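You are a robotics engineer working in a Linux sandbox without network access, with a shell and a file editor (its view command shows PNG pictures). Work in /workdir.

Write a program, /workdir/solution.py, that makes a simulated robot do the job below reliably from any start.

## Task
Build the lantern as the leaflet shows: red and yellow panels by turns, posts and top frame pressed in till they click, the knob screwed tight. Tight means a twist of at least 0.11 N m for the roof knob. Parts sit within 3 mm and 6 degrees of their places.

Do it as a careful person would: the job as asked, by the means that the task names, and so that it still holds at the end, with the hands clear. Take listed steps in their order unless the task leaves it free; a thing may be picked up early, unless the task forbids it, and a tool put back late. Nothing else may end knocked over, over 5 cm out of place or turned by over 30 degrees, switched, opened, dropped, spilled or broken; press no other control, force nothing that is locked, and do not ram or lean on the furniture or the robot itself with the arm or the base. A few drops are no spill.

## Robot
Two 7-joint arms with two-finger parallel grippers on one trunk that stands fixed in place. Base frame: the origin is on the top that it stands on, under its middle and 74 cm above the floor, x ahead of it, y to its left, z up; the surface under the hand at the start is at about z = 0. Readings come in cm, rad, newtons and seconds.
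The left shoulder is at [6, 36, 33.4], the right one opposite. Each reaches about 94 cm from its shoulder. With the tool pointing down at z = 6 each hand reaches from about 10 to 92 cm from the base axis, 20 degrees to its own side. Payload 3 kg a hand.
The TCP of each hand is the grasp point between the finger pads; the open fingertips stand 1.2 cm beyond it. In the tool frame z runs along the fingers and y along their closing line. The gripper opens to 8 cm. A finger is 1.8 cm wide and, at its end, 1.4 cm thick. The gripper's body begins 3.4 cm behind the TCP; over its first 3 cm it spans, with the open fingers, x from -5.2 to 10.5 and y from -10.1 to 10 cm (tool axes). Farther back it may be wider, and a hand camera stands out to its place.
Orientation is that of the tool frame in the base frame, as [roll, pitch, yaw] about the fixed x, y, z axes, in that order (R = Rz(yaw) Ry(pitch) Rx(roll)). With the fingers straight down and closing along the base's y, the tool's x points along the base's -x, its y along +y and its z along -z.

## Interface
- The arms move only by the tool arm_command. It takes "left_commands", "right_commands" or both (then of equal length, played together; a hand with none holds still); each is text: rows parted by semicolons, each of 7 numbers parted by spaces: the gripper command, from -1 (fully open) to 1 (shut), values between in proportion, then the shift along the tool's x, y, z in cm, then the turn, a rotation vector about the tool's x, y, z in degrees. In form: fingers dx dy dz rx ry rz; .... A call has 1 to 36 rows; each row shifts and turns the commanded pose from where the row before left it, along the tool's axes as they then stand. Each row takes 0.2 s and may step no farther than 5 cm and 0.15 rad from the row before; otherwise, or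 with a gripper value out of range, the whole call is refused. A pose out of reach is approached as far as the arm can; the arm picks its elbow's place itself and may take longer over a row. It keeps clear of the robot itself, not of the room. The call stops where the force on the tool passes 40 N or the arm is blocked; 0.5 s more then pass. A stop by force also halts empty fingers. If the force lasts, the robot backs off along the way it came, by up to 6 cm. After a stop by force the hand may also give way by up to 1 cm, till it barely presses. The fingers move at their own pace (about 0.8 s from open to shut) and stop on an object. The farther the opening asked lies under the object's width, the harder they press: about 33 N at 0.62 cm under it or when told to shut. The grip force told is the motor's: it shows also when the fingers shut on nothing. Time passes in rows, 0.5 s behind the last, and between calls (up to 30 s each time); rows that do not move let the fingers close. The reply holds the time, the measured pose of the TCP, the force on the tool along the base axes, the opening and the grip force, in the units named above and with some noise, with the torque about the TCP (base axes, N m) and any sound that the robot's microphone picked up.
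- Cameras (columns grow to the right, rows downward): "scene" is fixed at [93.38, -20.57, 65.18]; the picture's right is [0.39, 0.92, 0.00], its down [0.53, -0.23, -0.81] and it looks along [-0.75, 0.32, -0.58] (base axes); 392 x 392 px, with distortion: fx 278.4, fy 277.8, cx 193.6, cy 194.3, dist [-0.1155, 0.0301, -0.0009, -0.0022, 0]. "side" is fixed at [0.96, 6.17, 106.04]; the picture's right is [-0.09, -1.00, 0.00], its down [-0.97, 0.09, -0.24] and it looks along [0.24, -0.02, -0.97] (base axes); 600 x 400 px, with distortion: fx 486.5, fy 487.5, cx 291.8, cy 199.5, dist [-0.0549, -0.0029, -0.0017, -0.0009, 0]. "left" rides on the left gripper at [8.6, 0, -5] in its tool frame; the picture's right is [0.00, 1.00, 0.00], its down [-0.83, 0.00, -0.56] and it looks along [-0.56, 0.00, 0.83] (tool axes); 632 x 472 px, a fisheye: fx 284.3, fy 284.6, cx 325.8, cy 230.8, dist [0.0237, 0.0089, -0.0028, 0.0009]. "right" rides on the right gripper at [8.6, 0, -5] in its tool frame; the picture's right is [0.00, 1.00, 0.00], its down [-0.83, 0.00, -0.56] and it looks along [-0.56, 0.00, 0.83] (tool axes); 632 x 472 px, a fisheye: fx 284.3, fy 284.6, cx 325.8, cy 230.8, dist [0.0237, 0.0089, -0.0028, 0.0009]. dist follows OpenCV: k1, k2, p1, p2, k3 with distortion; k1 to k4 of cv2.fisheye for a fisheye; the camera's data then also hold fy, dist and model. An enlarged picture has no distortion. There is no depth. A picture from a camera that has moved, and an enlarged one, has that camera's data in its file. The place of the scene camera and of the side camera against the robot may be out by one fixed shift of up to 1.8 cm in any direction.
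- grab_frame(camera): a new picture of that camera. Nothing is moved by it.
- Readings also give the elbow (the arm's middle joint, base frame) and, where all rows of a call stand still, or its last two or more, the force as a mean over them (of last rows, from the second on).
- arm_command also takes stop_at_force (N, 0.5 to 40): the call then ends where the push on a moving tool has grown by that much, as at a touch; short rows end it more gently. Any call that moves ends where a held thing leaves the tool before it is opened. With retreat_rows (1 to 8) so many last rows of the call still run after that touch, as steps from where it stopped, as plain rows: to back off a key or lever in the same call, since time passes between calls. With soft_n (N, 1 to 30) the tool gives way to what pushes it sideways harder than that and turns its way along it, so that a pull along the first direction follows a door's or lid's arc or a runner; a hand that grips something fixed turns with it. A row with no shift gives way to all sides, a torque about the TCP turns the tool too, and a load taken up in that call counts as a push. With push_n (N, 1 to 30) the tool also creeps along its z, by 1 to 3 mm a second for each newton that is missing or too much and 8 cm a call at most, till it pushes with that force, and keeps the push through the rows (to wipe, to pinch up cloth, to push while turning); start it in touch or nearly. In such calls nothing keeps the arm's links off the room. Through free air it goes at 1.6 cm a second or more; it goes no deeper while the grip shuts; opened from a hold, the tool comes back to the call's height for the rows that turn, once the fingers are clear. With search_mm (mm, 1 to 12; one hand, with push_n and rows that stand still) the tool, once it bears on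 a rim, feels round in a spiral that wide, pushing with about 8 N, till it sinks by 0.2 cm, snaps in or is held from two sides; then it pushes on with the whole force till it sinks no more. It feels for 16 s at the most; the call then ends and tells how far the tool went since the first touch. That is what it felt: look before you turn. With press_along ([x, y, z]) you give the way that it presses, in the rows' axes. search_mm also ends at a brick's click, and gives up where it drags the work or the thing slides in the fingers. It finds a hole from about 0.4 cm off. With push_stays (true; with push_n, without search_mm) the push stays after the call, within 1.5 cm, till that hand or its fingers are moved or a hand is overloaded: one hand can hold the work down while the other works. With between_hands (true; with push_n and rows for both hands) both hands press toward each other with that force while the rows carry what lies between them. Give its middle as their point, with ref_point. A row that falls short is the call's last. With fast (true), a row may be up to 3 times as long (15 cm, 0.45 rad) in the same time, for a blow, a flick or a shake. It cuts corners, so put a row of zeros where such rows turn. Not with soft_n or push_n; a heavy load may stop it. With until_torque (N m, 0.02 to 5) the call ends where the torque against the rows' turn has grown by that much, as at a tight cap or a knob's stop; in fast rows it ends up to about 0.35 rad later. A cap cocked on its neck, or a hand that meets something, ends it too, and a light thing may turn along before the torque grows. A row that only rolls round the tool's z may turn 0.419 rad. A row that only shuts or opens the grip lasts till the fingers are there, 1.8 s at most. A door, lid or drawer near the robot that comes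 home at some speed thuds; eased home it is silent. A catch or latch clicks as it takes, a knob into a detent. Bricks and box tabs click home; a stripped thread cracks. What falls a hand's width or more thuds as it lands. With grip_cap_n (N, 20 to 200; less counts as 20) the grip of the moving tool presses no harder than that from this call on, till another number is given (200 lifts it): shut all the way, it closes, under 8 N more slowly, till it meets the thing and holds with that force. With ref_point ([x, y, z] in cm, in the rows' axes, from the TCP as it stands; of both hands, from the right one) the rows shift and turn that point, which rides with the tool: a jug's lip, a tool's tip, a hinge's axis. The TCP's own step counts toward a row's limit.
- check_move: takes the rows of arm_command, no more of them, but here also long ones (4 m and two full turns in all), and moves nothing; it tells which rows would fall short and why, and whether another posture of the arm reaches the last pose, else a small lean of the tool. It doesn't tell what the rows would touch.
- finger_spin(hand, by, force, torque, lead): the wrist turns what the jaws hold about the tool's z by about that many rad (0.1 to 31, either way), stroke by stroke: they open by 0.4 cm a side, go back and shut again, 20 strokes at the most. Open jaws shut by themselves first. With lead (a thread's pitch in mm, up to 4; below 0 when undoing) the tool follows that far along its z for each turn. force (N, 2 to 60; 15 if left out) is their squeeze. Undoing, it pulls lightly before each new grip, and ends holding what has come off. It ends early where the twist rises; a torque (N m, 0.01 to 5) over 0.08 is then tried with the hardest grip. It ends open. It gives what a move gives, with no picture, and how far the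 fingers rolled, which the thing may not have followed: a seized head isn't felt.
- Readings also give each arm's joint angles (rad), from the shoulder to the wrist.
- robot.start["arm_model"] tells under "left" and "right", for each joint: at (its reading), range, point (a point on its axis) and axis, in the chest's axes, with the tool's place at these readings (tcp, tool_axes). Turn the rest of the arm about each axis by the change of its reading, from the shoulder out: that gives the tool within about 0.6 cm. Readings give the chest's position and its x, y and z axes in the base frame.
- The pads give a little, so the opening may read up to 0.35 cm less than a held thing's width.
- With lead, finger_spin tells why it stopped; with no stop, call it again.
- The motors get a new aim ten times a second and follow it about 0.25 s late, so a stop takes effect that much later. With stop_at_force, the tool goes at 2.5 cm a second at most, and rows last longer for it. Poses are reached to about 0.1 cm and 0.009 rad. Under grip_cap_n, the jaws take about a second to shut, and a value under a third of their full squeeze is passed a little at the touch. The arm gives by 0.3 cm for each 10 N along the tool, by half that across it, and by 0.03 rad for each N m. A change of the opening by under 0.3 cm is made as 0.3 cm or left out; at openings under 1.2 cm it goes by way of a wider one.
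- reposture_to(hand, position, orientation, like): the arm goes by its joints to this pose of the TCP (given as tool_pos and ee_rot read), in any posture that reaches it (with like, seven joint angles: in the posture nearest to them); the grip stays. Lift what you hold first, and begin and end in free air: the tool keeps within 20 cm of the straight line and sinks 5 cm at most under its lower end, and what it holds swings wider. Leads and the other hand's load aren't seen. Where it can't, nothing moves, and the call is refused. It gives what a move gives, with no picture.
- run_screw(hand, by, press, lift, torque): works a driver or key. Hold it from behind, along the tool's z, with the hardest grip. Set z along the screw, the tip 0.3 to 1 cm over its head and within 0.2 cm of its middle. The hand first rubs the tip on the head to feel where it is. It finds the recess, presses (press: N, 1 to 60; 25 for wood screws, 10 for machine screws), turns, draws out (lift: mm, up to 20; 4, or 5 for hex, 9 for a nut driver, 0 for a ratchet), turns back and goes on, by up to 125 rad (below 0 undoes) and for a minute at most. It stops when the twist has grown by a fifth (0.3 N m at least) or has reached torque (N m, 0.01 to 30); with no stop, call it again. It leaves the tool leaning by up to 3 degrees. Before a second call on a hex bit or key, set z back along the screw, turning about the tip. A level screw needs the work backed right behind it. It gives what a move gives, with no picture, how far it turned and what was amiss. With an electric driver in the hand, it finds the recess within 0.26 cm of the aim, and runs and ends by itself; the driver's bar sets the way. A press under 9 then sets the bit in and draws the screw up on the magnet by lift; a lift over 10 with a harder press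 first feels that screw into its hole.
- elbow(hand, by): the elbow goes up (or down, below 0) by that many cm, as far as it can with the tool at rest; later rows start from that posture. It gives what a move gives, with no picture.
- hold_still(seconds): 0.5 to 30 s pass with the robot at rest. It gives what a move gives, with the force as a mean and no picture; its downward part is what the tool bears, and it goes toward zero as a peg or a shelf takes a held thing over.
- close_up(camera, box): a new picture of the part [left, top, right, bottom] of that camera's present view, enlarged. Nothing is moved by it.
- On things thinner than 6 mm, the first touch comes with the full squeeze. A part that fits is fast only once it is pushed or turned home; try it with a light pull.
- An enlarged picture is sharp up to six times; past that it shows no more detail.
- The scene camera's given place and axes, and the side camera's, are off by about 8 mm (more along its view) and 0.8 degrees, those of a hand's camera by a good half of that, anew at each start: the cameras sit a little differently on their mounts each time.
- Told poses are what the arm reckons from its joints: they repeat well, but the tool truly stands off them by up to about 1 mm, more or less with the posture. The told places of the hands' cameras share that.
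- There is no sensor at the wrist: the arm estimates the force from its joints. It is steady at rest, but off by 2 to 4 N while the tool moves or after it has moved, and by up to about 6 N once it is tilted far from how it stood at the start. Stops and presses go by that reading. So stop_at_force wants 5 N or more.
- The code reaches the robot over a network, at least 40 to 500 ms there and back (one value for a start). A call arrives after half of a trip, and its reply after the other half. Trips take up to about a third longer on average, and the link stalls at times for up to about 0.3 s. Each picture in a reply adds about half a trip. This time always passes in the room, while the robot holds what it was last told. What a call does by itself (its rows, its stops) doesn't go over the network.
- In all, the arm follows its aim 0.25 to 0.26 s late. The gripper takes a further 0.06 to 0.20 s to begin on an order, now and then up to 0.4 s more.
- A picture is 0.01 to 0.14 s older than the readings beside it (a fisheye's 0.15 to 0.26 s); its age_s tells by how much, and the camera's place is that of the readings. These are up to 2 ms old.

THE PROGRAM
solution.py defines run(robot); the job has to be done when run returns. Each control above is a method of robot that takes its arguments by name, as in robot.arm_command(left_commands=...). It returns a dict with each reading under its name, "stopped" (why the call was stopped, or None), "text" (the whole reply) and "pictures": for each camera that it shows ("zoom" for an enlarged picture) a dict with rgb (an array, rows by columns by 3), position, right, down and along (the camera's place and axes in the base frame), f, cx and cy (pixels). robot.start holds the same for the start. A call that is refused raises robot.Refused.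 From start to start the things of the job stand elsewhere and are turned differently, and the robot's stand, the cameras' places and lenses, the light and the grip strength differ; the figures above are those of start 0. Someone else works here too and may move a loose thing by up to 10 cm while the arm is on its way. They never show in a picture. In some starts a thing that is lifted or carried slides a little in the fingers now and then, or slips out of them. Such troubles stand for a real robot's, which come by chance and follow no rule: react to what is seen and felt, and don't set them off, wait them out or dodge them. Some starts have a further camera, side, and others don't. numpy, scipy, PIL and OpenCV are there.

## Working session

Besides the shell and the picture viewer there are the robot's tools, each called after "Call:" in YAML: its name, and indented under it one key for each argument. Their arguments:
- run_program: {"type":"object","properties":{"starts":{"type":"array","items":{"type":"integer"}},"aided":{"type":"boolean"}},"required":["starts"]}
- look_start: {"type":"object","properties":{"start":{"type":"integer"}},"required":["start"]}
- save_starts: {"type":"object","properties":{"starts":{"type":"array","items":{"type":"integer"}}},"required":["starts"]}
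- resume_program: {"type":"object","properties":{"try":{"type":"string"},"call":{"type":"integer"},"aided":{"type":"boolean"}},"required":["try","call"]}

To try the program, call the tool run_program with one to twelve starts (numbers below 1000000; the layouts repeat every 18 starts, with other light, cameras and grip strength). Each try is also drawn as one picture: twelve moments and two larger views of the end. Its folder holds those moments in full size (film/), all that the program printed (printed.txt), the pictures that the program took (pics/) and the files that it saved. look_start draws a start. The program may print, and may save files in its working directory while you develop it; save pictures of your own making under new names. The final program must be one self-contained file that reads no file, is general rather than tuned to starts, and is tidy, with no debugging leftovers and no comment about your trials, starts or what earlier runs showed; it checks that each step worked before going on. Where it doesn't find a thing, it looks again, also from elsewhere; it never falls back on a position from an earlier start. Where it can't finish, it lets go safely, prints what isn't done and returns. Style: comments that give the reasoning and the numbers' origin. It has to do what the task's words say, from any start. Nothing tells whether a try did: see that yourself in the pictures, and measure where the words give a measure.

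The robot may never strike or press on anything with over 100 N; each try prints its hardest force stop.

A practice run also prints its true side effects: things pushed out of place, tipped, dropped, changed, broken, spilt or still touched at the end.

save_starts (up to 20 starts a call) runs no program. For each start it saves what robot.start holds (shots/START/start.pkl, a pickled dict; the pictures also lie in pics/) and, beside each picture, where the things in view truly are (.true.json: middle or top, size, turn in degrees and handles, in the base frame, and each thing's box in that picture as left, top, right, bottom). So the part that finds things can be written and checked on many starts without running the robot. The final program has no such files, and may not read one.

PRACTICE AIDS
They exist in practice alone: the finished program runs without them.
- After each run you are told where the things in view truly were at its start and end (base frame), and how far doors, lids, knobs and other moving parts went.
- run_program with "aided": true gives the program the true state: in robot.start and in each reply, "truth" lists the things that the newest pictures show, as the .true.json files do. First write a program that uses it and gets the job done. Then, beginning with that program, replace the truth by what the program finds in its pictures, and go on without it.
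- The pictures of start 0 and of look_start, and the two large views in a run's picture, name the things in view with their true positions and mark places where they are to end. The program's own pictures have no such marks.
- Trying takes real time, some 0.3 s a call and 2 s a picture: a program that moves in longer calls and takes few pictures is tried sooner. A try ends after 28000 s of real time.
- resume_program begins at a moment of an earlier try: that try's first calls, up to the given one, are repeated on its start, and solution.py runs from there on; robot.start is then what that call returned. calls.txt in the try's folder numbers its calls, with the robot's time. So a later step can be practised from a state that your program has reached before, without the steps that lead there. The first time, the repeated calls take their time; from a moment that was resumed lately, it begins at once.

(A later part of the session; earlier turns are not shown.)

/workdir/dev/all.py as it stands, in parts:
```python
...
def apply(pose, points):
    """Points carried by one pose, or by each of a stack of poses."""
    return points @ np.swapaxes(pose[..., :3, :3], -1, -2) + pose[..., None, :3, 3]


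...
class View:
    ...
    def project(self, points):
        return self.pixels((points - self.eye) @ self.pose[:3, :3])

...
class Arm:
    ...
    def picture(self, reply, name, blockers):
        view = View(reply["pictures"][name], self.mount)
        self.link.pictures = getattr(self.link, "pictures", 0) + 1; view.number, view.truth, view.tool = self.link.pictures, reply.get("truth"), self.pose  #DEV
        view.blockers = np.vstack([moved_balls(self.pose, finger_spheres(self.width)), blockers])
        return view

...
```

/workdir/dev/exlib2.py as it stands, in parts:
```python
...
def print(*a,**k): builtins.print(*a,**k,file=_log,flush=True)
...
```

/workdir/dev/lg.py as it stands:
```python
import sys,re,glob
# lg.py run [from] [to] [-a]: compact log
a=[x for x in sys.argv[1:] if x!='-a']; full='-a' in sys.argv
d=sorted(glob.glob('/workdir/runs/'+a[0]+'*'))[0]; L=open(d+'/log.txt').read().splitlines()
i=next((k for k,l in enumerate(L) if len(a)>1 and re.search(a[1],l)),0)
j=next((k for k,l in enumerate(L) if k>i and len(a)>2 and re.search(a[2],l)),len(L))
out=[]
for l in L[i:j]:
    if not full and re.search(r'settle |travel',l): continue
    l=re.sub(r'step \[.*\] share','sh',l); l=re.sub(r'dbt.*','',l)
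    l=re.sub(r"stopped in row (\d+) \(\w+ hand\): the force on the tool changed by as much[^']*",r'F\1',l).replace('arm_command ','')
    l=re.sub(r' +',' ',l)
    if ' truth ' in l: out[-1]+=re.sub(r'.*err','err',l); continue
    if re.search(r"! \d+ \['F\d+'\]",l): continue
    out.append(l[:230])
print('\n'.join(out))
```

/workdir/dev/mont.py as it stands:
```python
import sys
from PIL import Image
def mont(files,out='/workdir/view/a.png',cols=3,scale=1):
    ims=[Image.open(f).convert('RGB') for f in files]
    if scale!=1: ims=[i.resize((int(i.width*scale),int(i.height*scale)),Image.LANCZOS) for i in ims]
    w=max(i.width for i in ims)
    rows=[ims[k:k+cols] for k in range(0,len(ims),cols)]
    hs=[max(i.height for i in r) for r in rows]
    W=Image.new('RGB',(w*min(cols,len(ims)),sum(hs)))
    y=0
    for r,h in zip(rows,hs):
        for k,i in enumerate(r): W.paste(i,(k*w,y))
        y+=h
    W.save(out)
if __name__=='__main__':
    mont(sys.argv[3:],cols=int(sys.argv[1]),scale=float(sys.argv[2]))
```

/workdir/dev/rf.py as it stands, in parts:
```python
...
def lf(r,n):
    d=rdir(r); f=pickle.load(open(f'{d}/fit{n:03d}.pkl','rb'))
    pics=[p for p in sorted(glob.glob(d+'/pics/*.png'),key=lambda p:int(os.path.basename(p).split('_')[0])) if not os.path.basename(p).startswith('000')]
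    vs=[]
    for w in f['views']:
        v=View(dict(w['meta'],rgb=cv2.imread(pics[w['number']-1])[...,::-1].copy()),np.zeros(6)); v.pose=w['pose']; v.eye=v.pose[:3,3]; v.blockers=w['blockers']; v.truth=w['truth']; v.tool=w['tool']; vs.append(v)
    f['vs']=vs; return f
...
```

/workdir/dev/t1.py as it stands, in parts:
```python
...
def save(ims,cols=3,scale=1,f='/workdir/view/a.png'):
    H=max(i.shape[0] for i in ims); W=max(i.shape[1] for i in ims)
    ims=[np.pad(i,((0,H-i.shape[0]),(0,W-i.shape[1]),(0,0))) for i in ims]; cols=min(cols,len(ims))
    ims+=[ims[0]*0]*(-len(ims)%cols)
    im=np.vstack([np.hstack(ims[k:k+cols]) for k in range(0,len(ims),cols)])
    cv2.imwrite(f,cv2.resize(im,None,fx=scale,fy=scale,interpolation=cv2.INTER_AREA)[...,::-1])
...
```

```bash
cd /workdir; python3 dev/lg.py 031_start52 "=====" | cut -c1-200 | head -40; echo; python3 dev/lg.py 031_start50 "===== red" | cut -c1-200 | head -50
```

```text
 94 ===== candle holder (25.40 -2.65 0.00 T0.0 y6.1) 96.8 call 65
 102 inspect candle holder (25.61 -2.72 0.00 T0.0 y1.9) 0.909
 111 inspect candle holder (25.47 -2.69 0.00 T0.0 y3.7) 0.946
 113 fit#9 candle holder (25.36 -2.67 -0.04 T0.1 y6.9) sh 0.91 n193 err [-0.05 0.03 -0.04] tilt 0 yaw -48.0
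 113 fit#10 candle holder (25.37 -2.66 2.83 t0.0 h74 y7) sh 0.96 n146 err [-0.03 0.04 0.03] tilt 0 yaw -48.0
 119 WAY 1.6 left (25.35 -2.67 3.06 t0.1 h152 y-158) -> (38.95 -0.01 4.30 t0.0 h-135 y45) True 4.5
 125 fit#11 candle holder (25.33 -2.69 -0.06 T0.1 y6.9) sh 0.92 n98 err [-0.06 0.01 -0.06] tilt 0 yaw -48.0
 129 gripped candle holder 4.44 [0.031 0. 0.002]
 132 ! 89 ['heard: thud', 'stopped in row 7 (left hand): the held thing left the tool; the commanded pose is now the measured one']
 132 SETBACK the candle holder slipped out
 132 ===== candle holder (25.06 -2.60 2.25 t90.0 h-180 y0) 135.2 call 89
 137 inspect candle holder (23.19 8.94 2.25 t90.0 h-43 y137) 0.744
 145 inspect candle holder (21.35 10.65 0.00 T0.0 y4.9) 0.951
 146 fit#12 candle holder (21.45 10.52 -0.13 T0.1 y7.0) sh 0.68 n134 err [-0.05 -0.08 -0.13] tilt 180 yaw 86.0
 147 fit#13 candle holder (21.42 10.55 2.71 t0.2 h171 y7) sh 0.97 n140 err [-0.08 -0.05 -0.09] tilt 180 yaw 86.0
 152 inspect candle (14.49 24.20 0.00 T0.0 y-20.1) 0.909
 159 inspect candle (14.56 23.99 0.00 T0.0 y0.2) 0.952
 161 fit#14 candle (14.69 24.10 -0.08 T0.4 y-12.2) sh 0.89 n136 err [ 0. -0.02 -0.08] tilt 0 yaw 100.0
 170 WAY 8.8 right (14.71 24.07 4.12 t20.4 h-57 y123) -> (34.00 -54.00 4.20 t20.0 h-30 y150) False 3.6
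 179 fit#15 candle (14.63 24.29 -0.09 T0.4 y-12.2) sh 0.69 n57 err [-0.06 0.17 -0.09] tilt 0 yaw 100.0
 183 gripped candle 3.51 [-0.054 0. -0.009]
 194 fit#16 candle hold (33.97 -53.91 4.89 T0.1 y15.3) sh 0.71 n63 err [-0.13 0.09 -0.01] tilt 1 yaw 127.0
 194 fit#17 candle hold (34.04 -53.93 4.92 T1.1 y15.9) sh 0.74 n66 err [-0.12 0.09 0.02] tilt 1 yaw 127.0
 203 touch -0.027 [0.006 0.026] [0.8 0.6 1.3]
 206 ===== candle holder (21.42 10.55 2.71 t0.2 h171 y7) 205.2 call 138
 214 inspect candle holder (21.43 10.58 0.00 T0.0 y-5.3) 0.909
 223 inspect candle holder (21.46 10.63 0.00 T0.0 y3.9) 0.952
 224 fit#18 candle holder (21.52 10.65 -0.11 T0.0 y9.1) sh 0.68 n142 err [ 0.02 0.05 -0.11] tilt 180 yaw 86.0
 225 fit#19 candle holder (21.52 10.64 2.74 t0.0 h-6 y9) sh 0.96 n158 err [ 0.02 0.04 -0.06] tilt 180 yaw 86.0
 225 ===== candle holder (21.52 10.64 2.74 t0.0 h-6 y9) 222.8 call 151
 235 inspect candle holder (21.41 10.58 -0.00 T0.0 y5.7) 0.909
 246 inspect candle holder (21.50 10.65 0.00 T0.0 y2.5) 0.952
 248 fit#20 candle holder (21.54 10.65 -0.11 T0.0 y11.1) sh 0.68 n142 err [ 0.04 0.05 -0.11] tilt 180 yaw 86.0
 248 fit#21 candle holder (21.53 10.64 2.74 t0.0 h137 y11) sh 0.96 n156 err [ 0.03 0.04 -0.06] tilt 180 yaw 86.0
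 248 ===== candle holder (21.53 10.64 2.74 t0.0 h137 y11) 244.2 call 165
 257 inspect candle holder (21.37 10.66 0.00 T0.0 y0.5) 0.909
 266 inspect candle holder (21.56 10.63 0.00 T0.0 y2.9) 0.952
 268 fit#22 candle holder (21.54 10.68 -0.12 T0.1 y12.0) sh 0.68 n142 err [ 0.04 0.08 -0.12] tilt 180 yaw 86.0
 268 fit#23 candle holder (21.53 10.67 2.73 t0.1 h150 y12) sh 0.96 n158 err [ 0.03 0.06 -0.07] tilt 180 yaw 86.0
 268 ===== candle holder (21.53 10.67 2.73 t0.1 h150 y12) 265.6 call 179

 514 ===== red panel (41.45 25.32 0.60 T0.0 y89.3) 478.7 call 306
 523 WAY 1.5 left (41.45 25.32 10.30 t0.0 h89 y-91) -> (30.24 -9.52 10.95 t0.2 h-87 y-97) True 0.3
 529 fit#47 red panel (41.29 25.61 0.60 T1.5 y89.9) sh 1.00 n50 err [ 0.04 0.11 -0. ] tilt 1 yaw -90.0
 537 gripped red panel 0.26 [-0.014 0. 0.015]
 545 fit#48 red panel hold (26.42 -8.64 14.67 T1.7 y82.2) sh 0.59 n33 err [-0. 0.3 1.77] tilt 2 yaw -97.0
 546 fit#49 red panel hold (26.50 -7.96 15.01 T6.9 y81.7) sh 0.77 n43 err [0.01 0.49 2.07] tilt 2 yaw -97.0
 548 fit#50 lantern (35.47 -9.90 -0.00 T0.1 y22.8) sh 0.84 n676 
 548 lean [] [([35.4, -10.0, 1.2], -97.0)]
 551 touch 13.114 [ 0.007 -0.013] [0.5 0.1 1.9]
 555 fit#51 red panel hold (26.33 -8.58 14.83 T1.6 y83.5) sh 0.43 n24 err [0.24 0.76 2.23] tilt 6 yaw -96.0
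 555 fit#52 red panel hold (26.33 -8.57 14.85 T1.6 y84.6) sh 0.45 n25 err [0.25 0.78 2.25] tilt 6 yaw -96.0
 557 fit#53 lantern (35.46 -9.90 -0.00 T0.1 y22.7) sh 0.85 n698 
 557 lean [] [([35.4, -10.1, 1.2], -97.0)]
 566 touch 13.194 [-0.049 0.05 ] [-1. 0.9 3.9]
 570 fit#54 red panel hold (26.28 -8.93 14.56 T1.4 y81.8) sh 0.77 n43 err [0.13 0.79 2.05] tilt 7 yaw -97.0
 570 fit#55 red panel hold (26.27 -8.96 14.49 T1.0 y81.5) sh 0.79 n44 err [0.12 0.73 1.99] tilt 7 yaw -97.0
 572 fit#56 lantern (35.49 -9.89 -0.00 T0.1 y22.8) sh 0.85 n687 
 572 lean [] [([35.4, -10.1, 1.2], -97.0)]
 581 touch 13.131 [ 0.025 -0.058] [-0.4 -0.2 3.4]
 586 fit#57 red panel hold (26.46 -8.25 14.78 T2.8 y82.7) sh 0.77 n43 err [0.01 0.9 2.68] tilt 5 yaw -96.0
 586 fit#58 red panel hold (26.46 -8.25 14.75 T3.1 y82.7) sh 0.77 n43 err [0. 0.86 2.64] tilt 5 yaw -96.0
 589 fit#59 lantern (35.49 -9.94 -0.00 T0.0 y22.9) sh 0.84 n691 
 589 lean [] [([35.4, -10.1, 1.2], -97.0)]
 601 touch 3.985 [0.019 0.111] [ 0. -0.1 1.3]
 606 fit#60 red panel hold (26.35 -8.91 14.50 T0.8 y83.7) sh 0.20 n11 err [0.46 0.87 2.5 ] tilt 8 yaw -96.0
 606 fit#61 red panel hold (26.27 -8.17 14.97 T4.2 y88.6) sh 0.30 n17 err [0.44 1.13 2.95] tilt 8 yaw -96.0
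 608 fit#62 lantern (35.50 -10.02 0.01 T0.1 y23.6) sh 0.84 n675 
 608 lean [] [([35.5, -10.2, 1.2], -96.0)]
 617 ! 363 ['stopped in row 3 (left hand): the held thing left the tool; the commanded pose is now the measured one']
 617 SETBACK the red panel slipped out
 617 ===== red panel (24.74 -9.58 0.15 t90.0 h-180 y45) 560.6 call 363
 625 inspect red panel (30.92 -9.02 0.15 t90.0 h-3 y-138) 0.768
 636 inspect red panel (19.32 -8.70 0.15 t90.0 h-179 y46) 0.831
 638 fit#63 red panel (23.66 -8.69 0.00 T0.1 y48.0) sh 0.31 n33 err [-1.54 0.21 3.9 ] tilt 75 yaw -96.0
 638 fit#64 red panel (23.62 -8.68 12.11 t0.3 h-179 y48) sh 0.34 n37 err [-1.55 0.22 5.01] tilt 75 yaw -96.0
 638 fit#65 red panel (32.06 -9.22 0.15 t90.0 h-5 y143) sh 0.58 n60 err [ 1.38 0.15 -1.45] tilt 75 yaw -96.0
 638 fit#66 red panel (19.94 -8.17 0.15 t90.0 h175 y-141) sh 0.58 n60 err [ 0.22 0.26 -1.46] tilt 75 yaw -96.0
 638 fit#67 red panel (31.58 -9.56 -1.84 T77.0 y-96.8) sh 0.60 n53 err [ 1.06 -0.04 -2.21] tilt 75 yaw -96.0
 638 ===== red panel (32.06 -9.22 0.15 t90.0 h-5 y143) 580.5 call 376
 644 inspect red panel (18.80 -8.78 0.15 t90.0 h-180 y45) 0.789
 652 inspect red panel (31.53 -9.17 0.15 t90.0 h-3 y-138) 0.808
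 653 fit#68 red panel (26.01 -9.17 -0.01 T0.1 y101.8) sh 0.33 n32 err [ 0.81 -0.26 3.89] tilt 75 yaw -96.0
 653 fit#69 red panel (26.65 -9.17 12.11 t0.8 h116 y97) sh 0.44 n41 err [-3.91 -2.64 -0.69] tilt 0 yaw -23.0
 653 fit#70 red panel (19.76 -8.13 0.20 t90.1 h175 y69) sh 0.57 n62 err [ 0.04 0.27 -1.39] tilt 75 yaw -96.0
 653 fit#71 red panel (31.87 -9.39 0.19 t90.6 h-6 y-97) sh 0.64 n70 err [ 1.2 0.11 -1.35] tilt 75 yaw -96.0
 653 fit#72 red panel (31.03 -9.31 -1.14 T76.0 y-96.2) sh 0.56 n50 err [ 0.53 0.17 -1.41] tilt 75 yaw -96.0
 653 ===== red panel (31.87 -9.39 0.19 t90.6 h-6 y-97) 594.6 call 388
 660 inspect red panel (18.82 -8.33 0.15 t90.0 h179 y44) 0.785
 668 inspect red panel (19.38 -8.35 0.15 t90.0 h175 y40) 0.808
 670 fit#73 red panel (23.40 -8.54 0.01 T0.2 y104.1) sh 0.20 n22 err [-1.82 0.37 3.91] tilt 75 yaw -96.0
```

```bash
cd /workdir; python3 dev/lg.py 031_start45 "===== red" | cut -c1-220 | head -70
```

```text
 523 ===== red panel (36.38 40.61 0.60 T0.0 y90.7) 504.4 call 298
 525 WAY 2.3 left (36.38 40.61 10.30 t0.0 h91 y-89) -> (30.34 1.17 11.01 t0.5 h120 y-148) True 0.3
 533 fit#44 red panel (36.32 40.43 0.60 T1.7 y90.3) sh 1.00 n50 err [-0.02 -0.08 -0. ] tilt 1 yaw -90.0
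 538 gripped red panel 0.26 [ 0.028 -0. -0.026]
 548 fit#45 red panel hold (32.60 -2.21 14.87 T0.8 y31.6) sh 1.00 n56 err [ 0.04 -0.05 -0.03] tilt 1 yaw -148.0
 550 fit#46 lantern (27.54 5.51 0.04 T0.2 y32.1) sh 0.88 n720 
 550 lean [] [([27.4, 5.5, 1.2], -88.0)]
 564 touch -0.099 [-0.021 -0.018] [-1.4 0.1 1.2]
 572 fit#47 red panel (30.33 1.15 1.27 T0.2 y32.5) sh 1.00 n60 err [0.12 0.03 0.07] tilt 0 yaw -147.0
 572 ===== red panel (23.78 40.46 0.60 T0.0 y90.7) 550.9 call 325
 573 WAY 12.9 left (23.78 40.46 11.60 t40.0 h1 y1) -> (36.36 40.43 11.60 t40.0 h0 y0) False 4.4
 581 fit#48 red panel (23.69 40.24 0.60 T0.5 y90.7) sh 0.38 n15 err [ 0.05 -0.26 -0. ] tilt 1 yaw -90.0
 581 SETBACK the red panel isn't where it was
 581 ===== red panel (23.78 40.46 0.60 T0.0 y90.7) 561.0 call 331
 587 inspect red panel (23.58 40.51 0.60 T0.0 y97.3) 0.814
 596 inspect red panel (23.75 40.50 0.60 T0.0 y90.1) 0.908
 598 fit#49 red panel (23.73 40.46 0.57 T1.0 y90.4) sh 0.99 n119 err [ 0.04 -0.06 -0.03] tilt 1 yaw -90.0
 598 fit#50 red panel (23.50 40.43 12.70 t1.1 h-170 y90) sh 0.97 n117 err [-0. -0.06 1.1 ] tilt 1 yaw -90.0
 600 WAY 14.9 left (23.55 40.42 10.87 t39.0 h0 y0) -> (36.36 40.43 10.90 t40.0 h0 y0) False 4.4
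 607 fit#51 red panel (23.73 40.47 0.57 T0.7 y90.4) sh 0.65 n26 err [ 0.06 -0.05 -0.03] tilt 1 yaw -90.0
 614 gripped red panel 4.38 [ 0.027 -0. 0.014]
 621 fit#52 red panel hold (36.58 40.48 14.06 T0.9 y90.4) sh 1.00 n60 err [ 0.1 0.05 -0.14] tilt 1 yaw -90.0
 644 touch -0.126 [0.059 0.042] [-2. 0.1 3. ]
 647 ===== red panel (36.36 40.43 0.60 T0.0 y90.3) 619.5 call 371
 649 WAY 3.1 left (36.36 40.43 10.90 t10.0 h90 y-90) -> (29.92 10.10 11.55 t9.8 h-28 y152) True 0.3
 655 fit#53 red panel (36.29 40.31 0.60 T2.5 y90.4) sh 1.00 n50 err [-0.05 -0.08 -0. ] tilt 3 yaw -90.0
 665 gripped red panel 0.26 [-0.028 0. -0.028]
 677 fit#54 red panel hold (32.17 13.57 14.76 T1.0 y-27.3) sh 0.93 n52 err [-0.03 0.09 -0.04] tilt 0 yaw 152.0
 679 fit#55 lantern (27.65 5.51 0.04 T0.3 y32.0) sh 0.84 n360 
 679 lean [('fish', 0)] [([27.4, 5.5, 1.2], -88.0)]
 692 touch -0.028 [ 0.02 -0.014] [-2.2 -1.6 1.3]
 700 fit#56 red panel (30.13 10.07 1.19 T0.4 y-28.2) sh 0.98 n59 err [ 0.03 0.01 -0.01] tilt 0 yaw 151.0
 700 ===== red panel (19.58 40.41 0.60 T0.0 y90.7) 663.3 call 397
 710 way? 18.1 right (19.58 40.41 11.60 t20.0 h1 y-179) -> (36.22 40.31 11.60 t20.0 h-180 y0) False right hand would fall short: row 9, 10, 11 (row 9: the arm would meet the other arm; short by 5.5 cm and 0.0 rad; no cle
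 712 way? 19.8 right (19.58 40.41 10.90 t20.0 h1 y-179) -> (36.22 40.31 10.90 t20.0 h-180 y0) False right hand would fall short: row 9, 10, 11 (row 9: the arm would meet the other arm; short by 6.5 cm and 0.0 rad; no cle
 712 ===== red panel (19.58 40.41 0.60 T0.0 y90.7) 673.9 call 404
 718 inspect red panel (19.44 40.35 0.60 T0.0 y100.0) 0.821
 728 inspect red panel (13.93 33.54 0.15 t90.0 h-69 y156) 0.246
 729 fit#57 red panel (12.14 37.26 0.00 T0.2 y148.4) sh 0.05 n5 err [-7.27 -3.23 -0.6 ] tilt 2 yaw -90.0
 729 fit#58 red panel (12.16 37.25 12.10 t0.3 h-21 y148) sh 0.05 n5 err [-7.27 -3.24 0.5 ] tilt 2 yaw -90.0
 729 fit#59 red panel (13.29 35.01 0.15 t90.0 h-47 y53) sh 0.06 n7 err [-9.83 -1.45 -5.95] tilt 2 yaw -90.0
 730 fit#60 red panel (4.71 43.77 0.15 t90.0 h140 y53) sh 0.06 n7 err [-10.46 -0.25 -5.94] tilt 2 yaw -90.0
 730 fit#61 red panel (12.14 35.26 -2.83 T69.2 y-138.4) sh 0.08 n9 err [-10.43 -1.19 -6.98] tilt 2 yaw -90.0
 750 search red panel (19.61 40.26 0.60 T0.0 y94.7) 0.509
 759 inspect red panel (19.56 40.70 0.60 T0.0 y85.9) 0.845
 769 inspect red panel (9.97 44.63 0.15 t90.0 h108 y-27) 0.236
 771 fit#62 red panel (12.23 37.57 -0.00 T0.1 y150.1) sh 0.06 n6 err [-7.19 -2.93 -0.6 ] tilt 2 yaw -90.0
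 771 fit#63 red panel (12.26 37.64 12.09 t0.2 h-57 y150) sh 0.07 n7 err [-7.15 -2.84 0.49] tilt 2 yaw -90.0
 771 fit#64 red panel (13.47 35.90 0.14 t90.0 h-44 y20) sh 0.07 n8 err [-9.91 -0.8 -5.96] tilt 2 yaw -90.0
 771 fit#65 red panel (4.18 43.65 0.14 t90.0 h144 y-96) sh 0.15 n18 err [-10.74 -0.05 -5.96] tilt 2 yaw -90.0
 771 fit#66 red panel (5.06 43.76 1.51 t72.1 h134 y-98) sh 0.15 n17 err [-10.73 -0.53 -6.29] tilt 2 yaw -90.0
 801 search red panel (19.61 40.22 0.60 T0.0 y94.7) 0.466
 810 inspect red panel (19.57 40.77 0.60 T0.0 y86.7) 0.846
 819 inspect red panel (13.87 33.60 0.15 t90.0 h-69 y156) 0.243
 820 fit#67 red panel (12.42 37.83 -0.01 T0.2 y137.6) sh 0.07 n7 err [-7. -2.66 -0.61] tilt 2 yaw -90.0
 821 fit#68 red panel (12.40 37.77 12.09 t0.3 h-69 y137) sh 0.06 n6 err [-7.01 -2.7 0.49] tilt 2 yaw -90.0
 821 fit#69 red panel (4.84 43.57 0.15 t90.0 h141 y151) sh 0.12 n15 err [-10.29 -0.39 -5.95] tilt 2 yaw -90.0
 821 fit#70 red panel (13.49 35.12 0.14 t90.0 h-46 y-21) sh 0.08 n10 err [-9.73 -1.42 -5.96] tilt 2 yaw -90.0
 821 fit#71 red panel (5.69 44.03 2.28 t61.8 h129 y-147) sh 0.13 n15 err [-10.65 -0.24 -6.42] tilt 2 yaw -90.0
 846 search red panel (19.61 40.24 0.60 T0.0 y94.9) 0.401
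 860 inspect red panel (19.53 40.35 0.60 T0.0 y98.9) 0.821
 868 inspect red panel (13.78 33.09 0.15 t90.0 h-73 y152) 0.237
 870 fit#72 red panel (12.30 37.24 -0.00 T0.2 y132.7) sh 0.08 n8 err [-7.11 -3.26 -0.6 ] tilt 2 yaw -90.0
 870 fit#73 red panel (12.38 37.30 12.09 t0.2 h-42 y131) sh 0.08 n8 err [-7.04 -3.18 0.49] tilt 2 yaw -90.0
 870 fit#74 red panel (13.50 35.08 0.15 t90.0 h-46 y22) sh 0.07 n8 err [-9.71 -1.46 -5.96] tilt 2 yaw -90.0
 870 fit#75 red panel (4.63 43.62 0.15 t90.0 h142 y-87) sh 0.10 n12 err [-10.46 -0.3 -5.95] tilt 2 yaw -90.0
 870 fit#76 red panel (4.44 43.65 0.13 t81.0 h137 y-104) sh 0.12 n15 err [-10.98 -0.55 -6.83] tilt 2 yaw -90.0
 905 search red panel (19.61 40.26 0.60 T0.0 y94.9) 0.362
 919 inspect red panel (19.57 40.66 0.60 T0.0 y81.4) 0.845
 927 inspect red panel (9.87 44.72 0.15 t90.0 h109 y-26) 0.24
```

```bash
cd /workdir; python3 dev/lg.py 031_start36 "=====" | grep -v "way?" | cut -c1-200 | head -24; grep "way?" runs/031_start36/log.txt | sed -e 's/ -> ([^)]*)//' -e 's/hand would fall short: //' | cut -c1-190 | sed -n '41,80p'
```

```text
 102 ===== candle holder (0.53 24.19 0.00 T0.0 y0.9) 98.7 call 64
 114 inspect candle holder (0.28 23.88 0.00 T0.0 y-0.2) 0.909
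 127 inspect candle holder (0.29 23.91 0.00 T0.0 y1.4) 0.941
 128 fit#9 candle holder (0.30 23.97 -0.02 T0.1 y13.2) sh 0.85 n178 err [ 0.2 -0.04 -0.02] tilt 0 yaw 71.0
 128 fit#10 candle holder (0.32 23.98 2.83 t0.0 h87 y13) sh 0.91 n137 err [ 0.22 -0.02 0.03] tilt 0 yaw 71.0
 192 inspect candle (10.70 20.93 0.00 T0.0 y-11.0) 0.909
 204 inspect candle (10.57 21.06 -0.00 T0.0 y-19.7) 0.952
 206 fit#11 candle (10.84 21.14 -0.06 T0.3 y14.4) sh 0.93 n141 err [ 0.14 0.12 -0.06] tilt 0 yaw 16.0
 214 WAY 8.1 right (10.84 21.12 4.14 t20.3 h-76 y104) -> (40.00 -51.00 4.20 t20.0 h-30 y150) False 3.6
 223 fit#12 candle (10.64 21.15 -0.07 T0.4 y14.4) sh 0.73 n59 err [-0.05 0.13 -0.07] tilt 0 yaw 16.0
 227 gripped candle 3.52 [-0.013 0. 0.019]
 238 fit#13 candle hold (39.98 -51.01 4.44 T0.1 y59.4) sh 0.78 n69 err [-0.13 -0.01 -0.06] tilt 0 yaw 62.0
 238 fit#14 candle hold (39.97 -51.02 4.44 T0.3 y58.5) sh 0.75 n66 err [-0.13 -0. -0.06] tilt 0 yaw 62.0
 251 touch -0.033 [ 0.022 -0.022] [-0.5 -1.1 0.9]
 254 ===== candle holder (0.30 23.97 -0.02 T0.1 y13.2) 195.8 call 177
 264 inspect candle holder (-0.15 23.90 0.00 T0.0 y-9.0) 0.909
 292 inspect candle holder (0.11 24.07 0.00 T0.0 y7.5) 0.942
 293 fit#15 candle holder (0.07 23.99 0.02 T0.2 y1.1) sh 0.83 n174 err [-0.03 -0.01 0.02] tilt 0 yaw 71.0
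 294 fit#16 candle holder (0.05 24.00 2.89 t0.1 h158 y1) sh 0.88 n141 err [-0.05 0. 0.09] tilt 0 yaw 71.0
 413 ===== candle holder (0.07 23.99 0.02 T0.2 y1.1) 228.5 call 258
 433 inspect candle holder (-0.30 24.00 0.00 T0.0 y-12.0) 0.909
 458 inspect candle holder (0.10 23.94 0.00 T0.0 y-8.2) 0.949
 460 fit#17 candle holder (0.07 24.00 0.03 T0.2 y-0.4) sh 0.83 n175 err [-0.03 0. 0.03] tilt 0 yaw 71.0
 460 fit#18 candle holder (0.05 24.01 2.91 t0.2 h-173 y-0) sh 0.86 n140 err [-0.05 0.01 0.11] tilt 0 yaw 71.0
 501  way? 11.3 left (0.06 24.00 3.85 t40.0 h-76 y105) False left row 2, 3, 4, 5, 6, 7, 8, 9 (row 2: the arm would meet the robot's body; short by 34.1 cm and 0.0 rad; no clear posture reach
 509  way? 11.5 left (0.06 24.00 3.78 t40.1 h-106 y75) False left row 2, 3, 4, 5, 6, 7, 8, 9, 10, 11, 12, 13 (row 2: the arm would meet the robot's body; short by 34.1 cm and 0.0 rad; anothe
 510  way? 11.7 left (0.06 24.00 2.73 t50.1 h-121 y-120) False left row 2, 3, 4, 5, 6, 7 (row 2: the arm would meet the robot's body; short by 34.1 cm and 0.0 rad; no clear posture reaches t
 514  way? 11.7 left (0.06 24.00 2.73 t50.0 h-76 y-75) False left row 2, 3, 4, 5, 6, 9 (row 2: the arm would meet the robot's body; short by 34.1 cm and 0.0 rad; no clear posture reaches the
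 521  way? 12.3 left (0.06 24.00 3.87 t40.1 h-106 y75) False left row 2, 3, 4, 5, 6, 7, 8, 9, 10, 11, 12, 13 (row 2: the arm would meet the robot's body; short by 34.1 cm and 0.0 rad; anothe
 523  way? 13.6 left (0.06 24.00 3.13 t30.1 h-121 y60) False left row 2, 3, 4, 5, 6, 7, 8, 9, 10, 11, 12 (row 2: the arm would meet the robot's body; short by 34.1 cm and 0.0 rad; no clear p
 534  way? 15.3 left (0.06 24.00 3.13 t30.0 h-91 y90) False left row 2, 3, 4, 5, 6, 7, 8, 9, 10, 11, 12, 13 (row 2: the arm would meet the robot's body; short by 34.1 cm and 0.0 rad; no clea
 536  way? 15.3 left (0.06 24.00 2.73 t30.1 h-121 y60) False left row 2, 3, 4, 5, 6, 7, 8, 9, 10, 11, 12 (row 2: the arm would meet the robot's body; short by 34.1 cm and 0.0 rad; no clear p
 538  way? 16.9 left (0.07 24.00 1.62 t50.1 h-121 y-120) False left row 2, 3, 4, 5, 6, 7 (row 2: the arm would meet the robot's body; short by 34.1 cm and 0.0 rad; another posture of the arm
 548  way? 17.0 left (0.06 24.00 2.73 t30.0 h-91 y90) False left row 2, 3, 4, 5, 6, 7, 8, 9, 10, 11, 12, 13 (row 2: the arm would meet the robot's body; short by 34.1 cm and 0.0 rad; no clea
 555  way? 17.8 left (0.06 24.00 3.13 t30.1 h-106 y75) False left row 2, 3, 4, 5, 6, 7, 8, 9, 10, 11, 12, 13 (row 2: the arm would meet the robot's body; short by 34.1 cm and 0.0 rad; no cle
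 558  way? 18.1 left (0.07 24.00 1.62 t50.0 h-76 y-75) False left row 2, 3, 4, 5, 6 (row 2: the arm would meet the robot's body; short by 34.1 cm and 0.0 rad; another posture of the arm reac
 565  way? 19.5 left (0.06 24.00 2.73 t30.1 h-106 y75) False left row 2, 3, 4, 5, 6, 7, 8, 9, 10, 11, 12, 13 (row 2: the arm would meet the robot's body; short by 34.1 cm and 0.0 rad; no cle
 567  way? 22.0 left (0.07 24.00 1.86 t30.1 h-121 y60) False left row 2, 3, 4, 5, 6, 7, 8, 9, 10, 11, 12 (row 2: the arm would meet the robot's body; short by 34.1 cm and 0.0 rad; no clear p
 576  way? 23.6 left (0.07 24.00 1.85 t30.0 h-91 y90) False left row 2, 3, 4, 5, 6, 7, 8, 9, 10, 11, 12, 13 (row 2: the arm would meet the robot's body; short by 34.1 cm and 0.0 rad; no clea
 583  way? 26.2 left (0.07 24.00 1.86 t30.1 h-106 y75) False left row 2, 3, 4, 5, 6, 7, 8, 9, 10, 11, 12, 13 (row 2: the arm would meet the robot's body; short by 34.1 cm and 0.0 rad; no cle
 646  way? 8.7 left (0.06 24.00 3.79 t40.1 h-103 y77) False left row 2, 3, 4, 5, 6, 7, 8, 9, 10, 11, 12, 13 (row 2: the arm would meet the robot's body; short by 34.5 cm and 0.0 rad; another
 652  way? 9.3 left (0.06 24.00 3.79 t40.0 h-73 y107) False left row 2, 3, 4, 5, 6, 7, 8, 9 (row 2: the arm would meet the robot's body; short by 34.5 cm and 0.0 rad; no clear posture reache
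 664  way? 9.5 left (0.06 24.00 3.87 t40.1 h-103 y77) False left row 2, 3, 4, 5, 6, 7, 8, 9, 10, 11, 12, 13 (row 2: the arm would meet the robot's body; short by 34.5 cm and 0.0 rad; another
 667  way? 10.0 left (0.06 24.00 3.14 t50.0 h-73 y-73) False left row 2, 3, 4, 5, 6, 7, 10 (row 2: the arm would meet the robot's body; short by 34.5 cm and 0.0 rad; no clear posture reaches
 673  way? 10.1 left (0.06 24.00 3.85 t40.0 h-73 y107) False left row 2, 3, 4, 5, 6, 7, 8, 9 (row 2: the arm would meet the robot's body; short by 34.5 cm and 0.0 rad; no clear posture reach
 674  way? 10.1 left (0.06 24.00 3.14 t50.1 h-118 y-118) False left row 2, 3, 4, 5, 6, 7 (row 2: the arm would meet the robot's body; short by 34.5 cm and 0.0 rad; no clear posture reaches t
 676  way? 10.2 left (0.06 24.00 3.79 t40.1 h-118 y62) False left row 2, 3, 4, 5, 6, 7, 8, 9, 10, 11, 12, 13 (row 2: the arm would meet the robot's body; short by 34.5 cm and 0.0 rad; no cle
 678  way? 11.0 left (0.06 24.00 3.87 t40.1 h-118 y62) False left row 2, 3, 4, 5, 6, 7, 8, 9, 10, 11, 12, 13 (row 2: the arm would meet the robot's body; short by 34.5 cm and 0.0 rad; no cle
 686  way? 11.6 left (0.06 24.00 3.79 t40.0 h-88 y92) False left row 2, 3, 4, 5, 6, 7, 8, 9, 10, 11, 12 (row 2: the arm would meet the robot's body; short by 34.5 cm and 0.0 rad; another pos
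 687  way? 11.6 left (0.06 24.00 2.74 t50.1 h-118 y-118) False left row 2, 3, 4, 5, 6, 7 (row 2: the arm would meet the robot's body; short by 34.5 cm and 0.0 rad; no clear posture reaches t
 690  way? 11.7 left (0.06 24.00 2.74 t50.0 h-73 y-73) False left row 2, 3, 4, 5, 6, 7, 10 (row 2: the arm would meet the robot's body; short by 34.5 cm and 0.0 rad; no clear posture reaches
 696  way? 12.3 left (0.06 24.00 3.86 t40.0 h-88 y92) False left row 2, 3, 4, 5, 6, 7, 8, 9, 10, 11, 12 (row 2: the arm would meet the robot's body; short by 34.5 cm and 0.0 rad; another pos
 698  way? 13.6 left (0.06 24.00 3.14 t30.1 h-118 y62) False left row 2, 3, 4, 5, 6, 7, 8, 9, 10, 11, 12, 13 (row 2: the arm would meet the robot's body; short by 34.5 cm and 0.0 rad; no cle
 700  way? 15.4 left (0.06 24.00 2.74 t30.1 h-118 y62) False left row 2, 3, 4, 5, 6, 7, 8, 9, 10, 11, 12, 13 (row 2: the arm would meet the robot's body; short by 34.5 cm and 0.0 rad; no cle
 708  way? 16.1 left (0.06 24.00 3.14 t30.1 h-103 y77) False left row 2, 3, 4, 5, 6, 7, 8, 9, 10, 11, 12, 13 (row 2: the arm would meet the robot's body; short by 34.5 cm and 0.0 rad; no cle
 709  way? 17.2 left (0.06 24.00 1.62 t50.1 h-118 y-118) False left row 2, 3, 4, 5, 6, 7 (row 2: the arm would meet the robot's body; short by 34.5 cm and 0.0 rad; another posture of the arm
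 712  way? 17.8 left (0.06 24.00 1.62 t50.0 h-73 y-73) False left row 2, 3, 4, 5, 6, 7, 10 (row 2: the arm would meet the robot's body; short by 34.5 cm and 0.0 rad; another posture of the a
 718  way? 18.2 left (0.06 24.00 2.74 t30.1 h-103 y77) False left row 2, 3, 4, 5, 6, 7, 8, 9, 10, 11, 12, 13 (row 2: the arm would meet the robot's body; short by 34.5 cm and 0.0 rad; no cle
 723  way? 21.3 left (0.06 24.00 1.84 t30.0 h-73 y107) False left row 2, 3, 4, 5, 6, 7, 8, 9 (row 2: the arm would meet the robot's body; short by 34.5 cm and 0.0 rad; no clear posture reach
 725  way? 22.0 left (0.06 24.00 1.86 t30.1 h-118 y62) False left row 2, 3, 4, 5, 6, 7, 8, 9, 10, 11, 12, 13 (row 2: the arm would meet the robot's body; short by 34.5 cm and 0.0 rad; no cle
 734  way? 23.2 left (0.06 24.00 1.85 t30.0 h-88 y92) False left row 2, 3, 4, 5, 6, 7, 8, 9 (row 2: the arm would meet the robot's body; short by 34.5 cm and 0.0 rad; no clear posture reache
 740  way? 24.8 left (0.06 24.00 1.86 t30.1 h-103 y77) False left row 2, 3, 4, 5, 6, 7, 8, 9, 10, 11, 12, 13 (row 2: the arm would meet the robot's body; short by 34.5 cm and 0.0 rad; no cle
 800  way? 8.6 left (0.07 24.00 3.78 t40.1 h-93 y87) False left row 2, 3, 4, 5, 6, 7, 8, 9, 10, 11, 12, 13 (row 2: the arm would meet the robot's body; short by 34.2 cm and 0.0 rad; another 
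 802  way? 9.2 left (0.07 24.00 3.78 t40.2 h-123 y57) False left row 2, 3, 4, 5, 6, 7, 8, 9, 10, 11, 12 (row 2: the arm would meet the robot's body; short by 34.2 cm and 0.0 rad; no clear po
```

```bash
cd /workdir; for r in 031_start50 031_start45; do echo $r; grep -A1 " hold " runs/$r/log.txt | grep -v "^--" | paste - - | sed -e 's/dbt.*truth//' -e 's/([^)]*)//' | tr -s ' ' | cut -c1-170 | head -24; done; python3 dev/mont.py 3 0.6 runs/031_start50/fit04[7-9].jpg runs/031_start50/fit05[14].jpg runs/031_start50/fit060.jpg
```

```text
031_start50
 150 fit#12 candle holder hold step [-0.1 0.02 0.01] [-0.1 0.1 0.3] share 0.78 n94 candle holder err [-0.02 0.11 -0.06] tilt 0 yaw -101.0
 150 fit#13 candle holder hold step [-0.14 0.02 0.02] [-0. 0.7 0.6] share 0.75 n92 candle holder err [ 0.01 0.13 -0.05] tilt 0 yaw -101.0
 237 fit#18 candle hold step [-0.04 -0.04 -0.02] [ 0. -0.1 0. ] share 0.73 n58 battery candle err [-0.02 -0.15 -0.14] tilt 1 yaw -159.0
 237 fit#19 candle hold step [-0.12 -0.03 -0.01] [0.1 1.2 0. ] share 0.75 n61 battery candle err [ 0.02 -0.19 -0.14] tilt 1 yaw -159.0
 277 fit#23 post hold step [-0.03 -0.05 0.01] [ 0. 0. -0.] share 0.96 n114 lantern post err [-0.02 -0.11 -0.03] tilt 0 yaw -83.0
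 311 fit#26 post hold step [ 0.02 -0.06 0.05] [-0.1 -0.1 -0.2] share 0.91 n106 lantern post err [-0.02 -0.08 -0.02] tilt 1 yaw -23.0
 348 fit#29 post hold step [-0.01 -0.05 0.03] [-0. -1.6 -0.1] share 0.83 n97 lantern post err [-0.05 -0.06 0.04] tilt 2 yaw -53.0
 390 fit#32 post hold step [ 0.01 -0.06 0.03] [-0. -0.6 -0.2] share 0.85 n96 lantern post err [-0.05 -0.08 -0.04] tilt 1 yaw -38.0
 432 fit#35 post hold step [ 0.02 -0.05 -0.01] [-0. -1.1 -0. ] share 0.81 n92 lantern post err [-0.04 -0.07 -0.05] tilt 2 yaw -7.0
 473 fit#38 post hold step [-0.01 0.02 -0.01] [ 0. 1.1 -0.2] share 0.54 n65 lantern post err [-0.03 -0.03 0.01] tilt 0 yaw 22.0
 473 fit#39 post hold step [-0.11 0.03 0.04] [ 0. 2.2 -0.2] share 0.56 n68 lantern post err [-0.03 -0.06 0.02] tilt 0 yaw 22.0
 489 fit#41 post hold step [-0.03 -0.01 0.03] [ 0. 0.1 -0.2] share 0.53 n63 lantern post err [0. 0.03 0.06] tilt 2 yaw 22.0
 489 fit#42 post hold step [-0.28 -0.02 0.14] [ 0. -2.3 -0.7] share 0.60 n73 lantern post err [-0.07 -0.4 0.1 ] tilt 2 yaw 22.0
 499 fit#44 post hold step [-0.06 0.02 0.02] [ 0. -0.2 -0.1] share 0.55 n66 lantern post err [-0.01 -0.1 0.04] tilt 2 yaw 22.0
 499 fit#45 post hold step [-0.12 0.02 0.05] [ 0. -0.2 -0.2] share 0.57 n69 lantern post err [-0.03 -0.17 0.05] tilt 2 yaw 22.0
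 545 fit#48 red panel hold step [0.09 0.03 0.03] [-0. 1.5 0.6] share 0.59 n33 fish panel err [-0. 0.3 1.77] tilt 2 yaw -97.0
 546 fit#49 red panel hold step [-0.1 0.01 -0.24] [-0. 6.7 1.1] share 0.77 n43 fish panel err [0.01 0.49 2.07] tilt 2 yaw -97.0
 555 fit#51 red panel hold step [-0.12 -0.01 -0.17] [ 0.2 1.5 -0.7] share 0.43 n24 fish panel err [0.24 0.76 2.23] tilt 6 yaw -96.0
 555 fit#52 red panel hold step [-0.1 0. -0.19] [ 0.2 1.4 -1.8] share 0.45 n25 fish panel err [0.25 0.78 2.25] tilt 6 yaw -96.0
 570 fit#54 red panel hold step [0.07 0.03 0.13] [ 0.1 -1.5 0.4] share 0.77 n43 fish panel err [0.13 0.79 2.05] tilt 7 yaw -97.0
 570 fit#55 red panel hold step [-0.02 0.02 0.21] [ 0.1 -1.1 0.7] share 0.79 n44 fish panel err [0.12 0.73 1.99] tilt 7 yaw -97.0
 586 fit#57 red panel hold step [-0.03 -0. -0.13] [-0. 2.5 0.1] share 0.77 n43 fish panel err [0.01 0.9 2.68] tilt 5 yaw -96.0
 586 fit#58 red panel hold step [-0.08 -0. -0.09] [-0. 2.9 0.1] share 0.77 n43 fish panel err [0. 0.86 2.64] tilt 5 yaw -96.0
 606 fit#60 red panel hold step [ 0.13 -0.03 0.15] [ 0. -1.1 -0.8] share 0.20 n11 fish panel err [0.46 0.87 2.5 ] tilt 8 yaw -96.0
031_start45
 159 fit#12 candle holder hold step [ 0.01 -0.05 -0.01] [ 0.1 0.7 -0.3] share 0.74 n89 candle holder err [ 0.08 -0.03 -0.01] tilt 1 yaw -154.0
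 159 fit#13 candle holder hold step [ 0.01 -0.05 -0.03] [ 0. 1.8 -0.9] share 0.73 n85 candle holder err [ 0.05 -0.04 0.01] tilt 1 yaw -154.0
 173 fit#15 candle holder hold step [-0.19 0. -0.24] [-0. -0.4 0.1] share 0.80 n93 candle holder err [ 0.06 -0. -0.06] tilt 2 yaw -157.0
 251 fit#20 candle hold step [-0. -0.03 0. ] [0.1 0. 0. ] share 0.83 n67 battery candle err [-0.02 -0.08 -0.04] tilt 1 yaw -42.0
 298 fit#24 post hold step [-0.01 0. 0.02] [ 0. -0. 0.2] share 0.78 n92 lantern post err [-0.11 -0.1 -0.03] tilt 0 yaw -58.0
 298 fit#25 post hold step [-0.03 0. 0.04] [0. 0. 0.3] share 0.81 n96 lantern post err [-0.1 -0.09 -0.05] tilt 0 yaw -58.0
 338 fit#28 post hold step [-0.02 -0. 0.01] [-0.1 -0.4 -0.3] share 0.88 n104 lantern post err [-0.07 -0.18 -0.03] tilt 0 yaw -43.0
 384 fit#31 post hold step [-0.12 -0.05 0.02] [ 0. -0.1 0. ] share 0.84 n100 lantern post err [0.09 0. 0.06] tilt 0 yaw 121.0
 427 fit#34 post hold step [-0.02 -0.05 0.02] [ 0.1 0.1 -0.2] share 0.90 n110 lantern post err [0.11 0.09 0.05] tilt 1 yaw 167.0
 462 fit#37 post hold step [-0.07 -0.02 -0.05] [ 0. 0.4 -0.2] share 0.61 n79 lantern post err [0.08 0.03 0.03] tilt 0 yaw -148.0
 462 fit#38 post hold step [-0.17 -0.02 0. ] [ 0. 2.4 -0.4] share 0.67 n84 lantern post err [0.11 0.02 0.02] tilt 0 yaw -148.0
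 507 fit#41 post hold step [-0.02 -0.07 0.06] [ 0. 0.5 -0.1] share 0.57 n68 lantern post err [ 0.09 -0.08 -0.01] tilt 0 yaw 167.0
 507 fit#42 post hold step [ 0.16 -0.06 -0.01] [-0. 5.4 0.7] share 0.54 n63 lantern post err [ 0.06 -0.61 -0.02] tilt 0 yaw 167.0
 548 fit#45 red panel hold step [0.02 0.03 0.03] [-0. -0.1 0.7] share 1.00 n56 fish panel err [ 0.04 -0.05 -0.03] tilt 1 yaw -148.0
 621 fit#52 red panel hold step [-0.08 -0. 0.01] [ 0. -0.8 -0.2] share 1.00 n60 fish panel err [ 0.1 0.05 -0.14] tilt 1 yaw -90.0
 677 fit#54 red panel hold step [ 0.04 -0.01 -0.01] [ 0. 1. -0.4] share 0.93 n52 fish panel err [-0.03 0.09 -0.04] tilt 0 yaw 152.0
```

View /workdir/view/a.png

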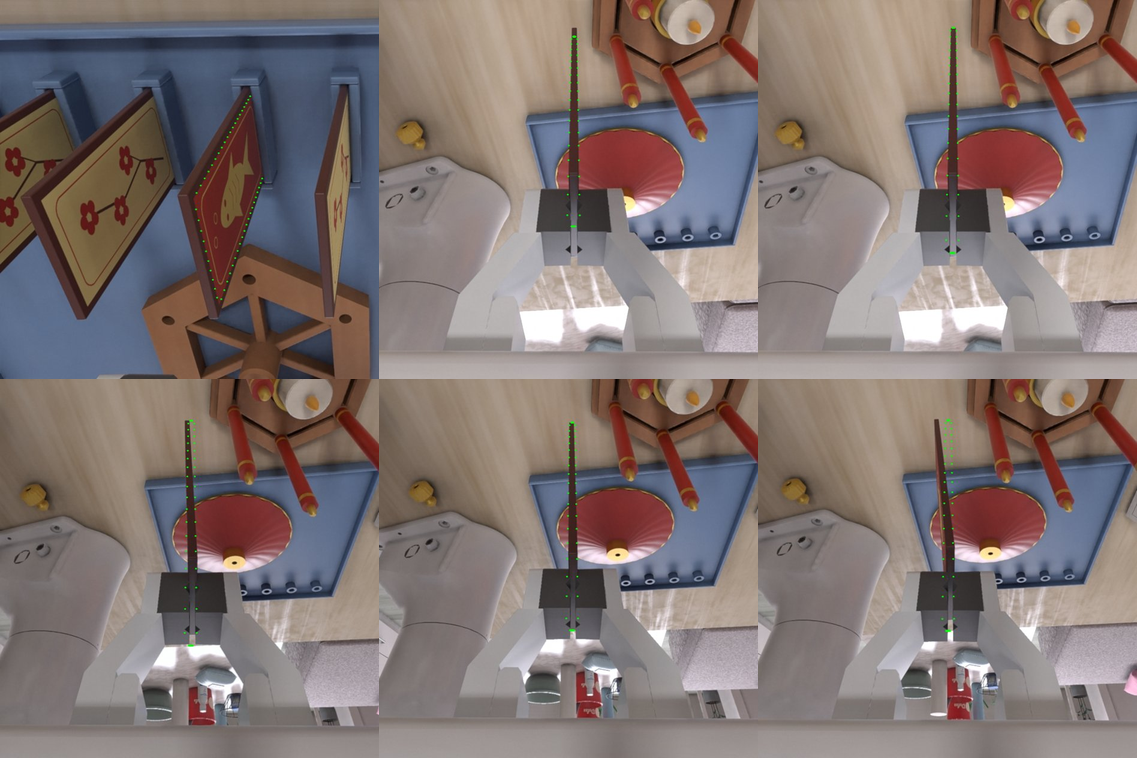

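```bash
cd /workdir; cat > /tmp/a.py <<'E'
exec(open('/workdir/dev/rf.py').read())
ims=[]
L=[('031_start50',48),('031_start50',54),('031_start45',45),('031_start45',54)]+[('029_start16',n) for n in (2,6,10,15,21,25)]
for r,n in L:
    f=lf(r,n); v=f['vs'][0]; im=v.picture['rgb']; p=v.project(apply(f['prior'],np.array([[0,0,11.]])))[0]
    x=int(p[0]); ims.append(np.clip(im[:,x-70:x+70]*1.3,0,255).astype(np.uint8))
print(im.shape,v.picture['f'])
save(ims,10,1.1)
E
python3 /tmp/a.py
```

```text
(632, 632, 3) 407.6
```

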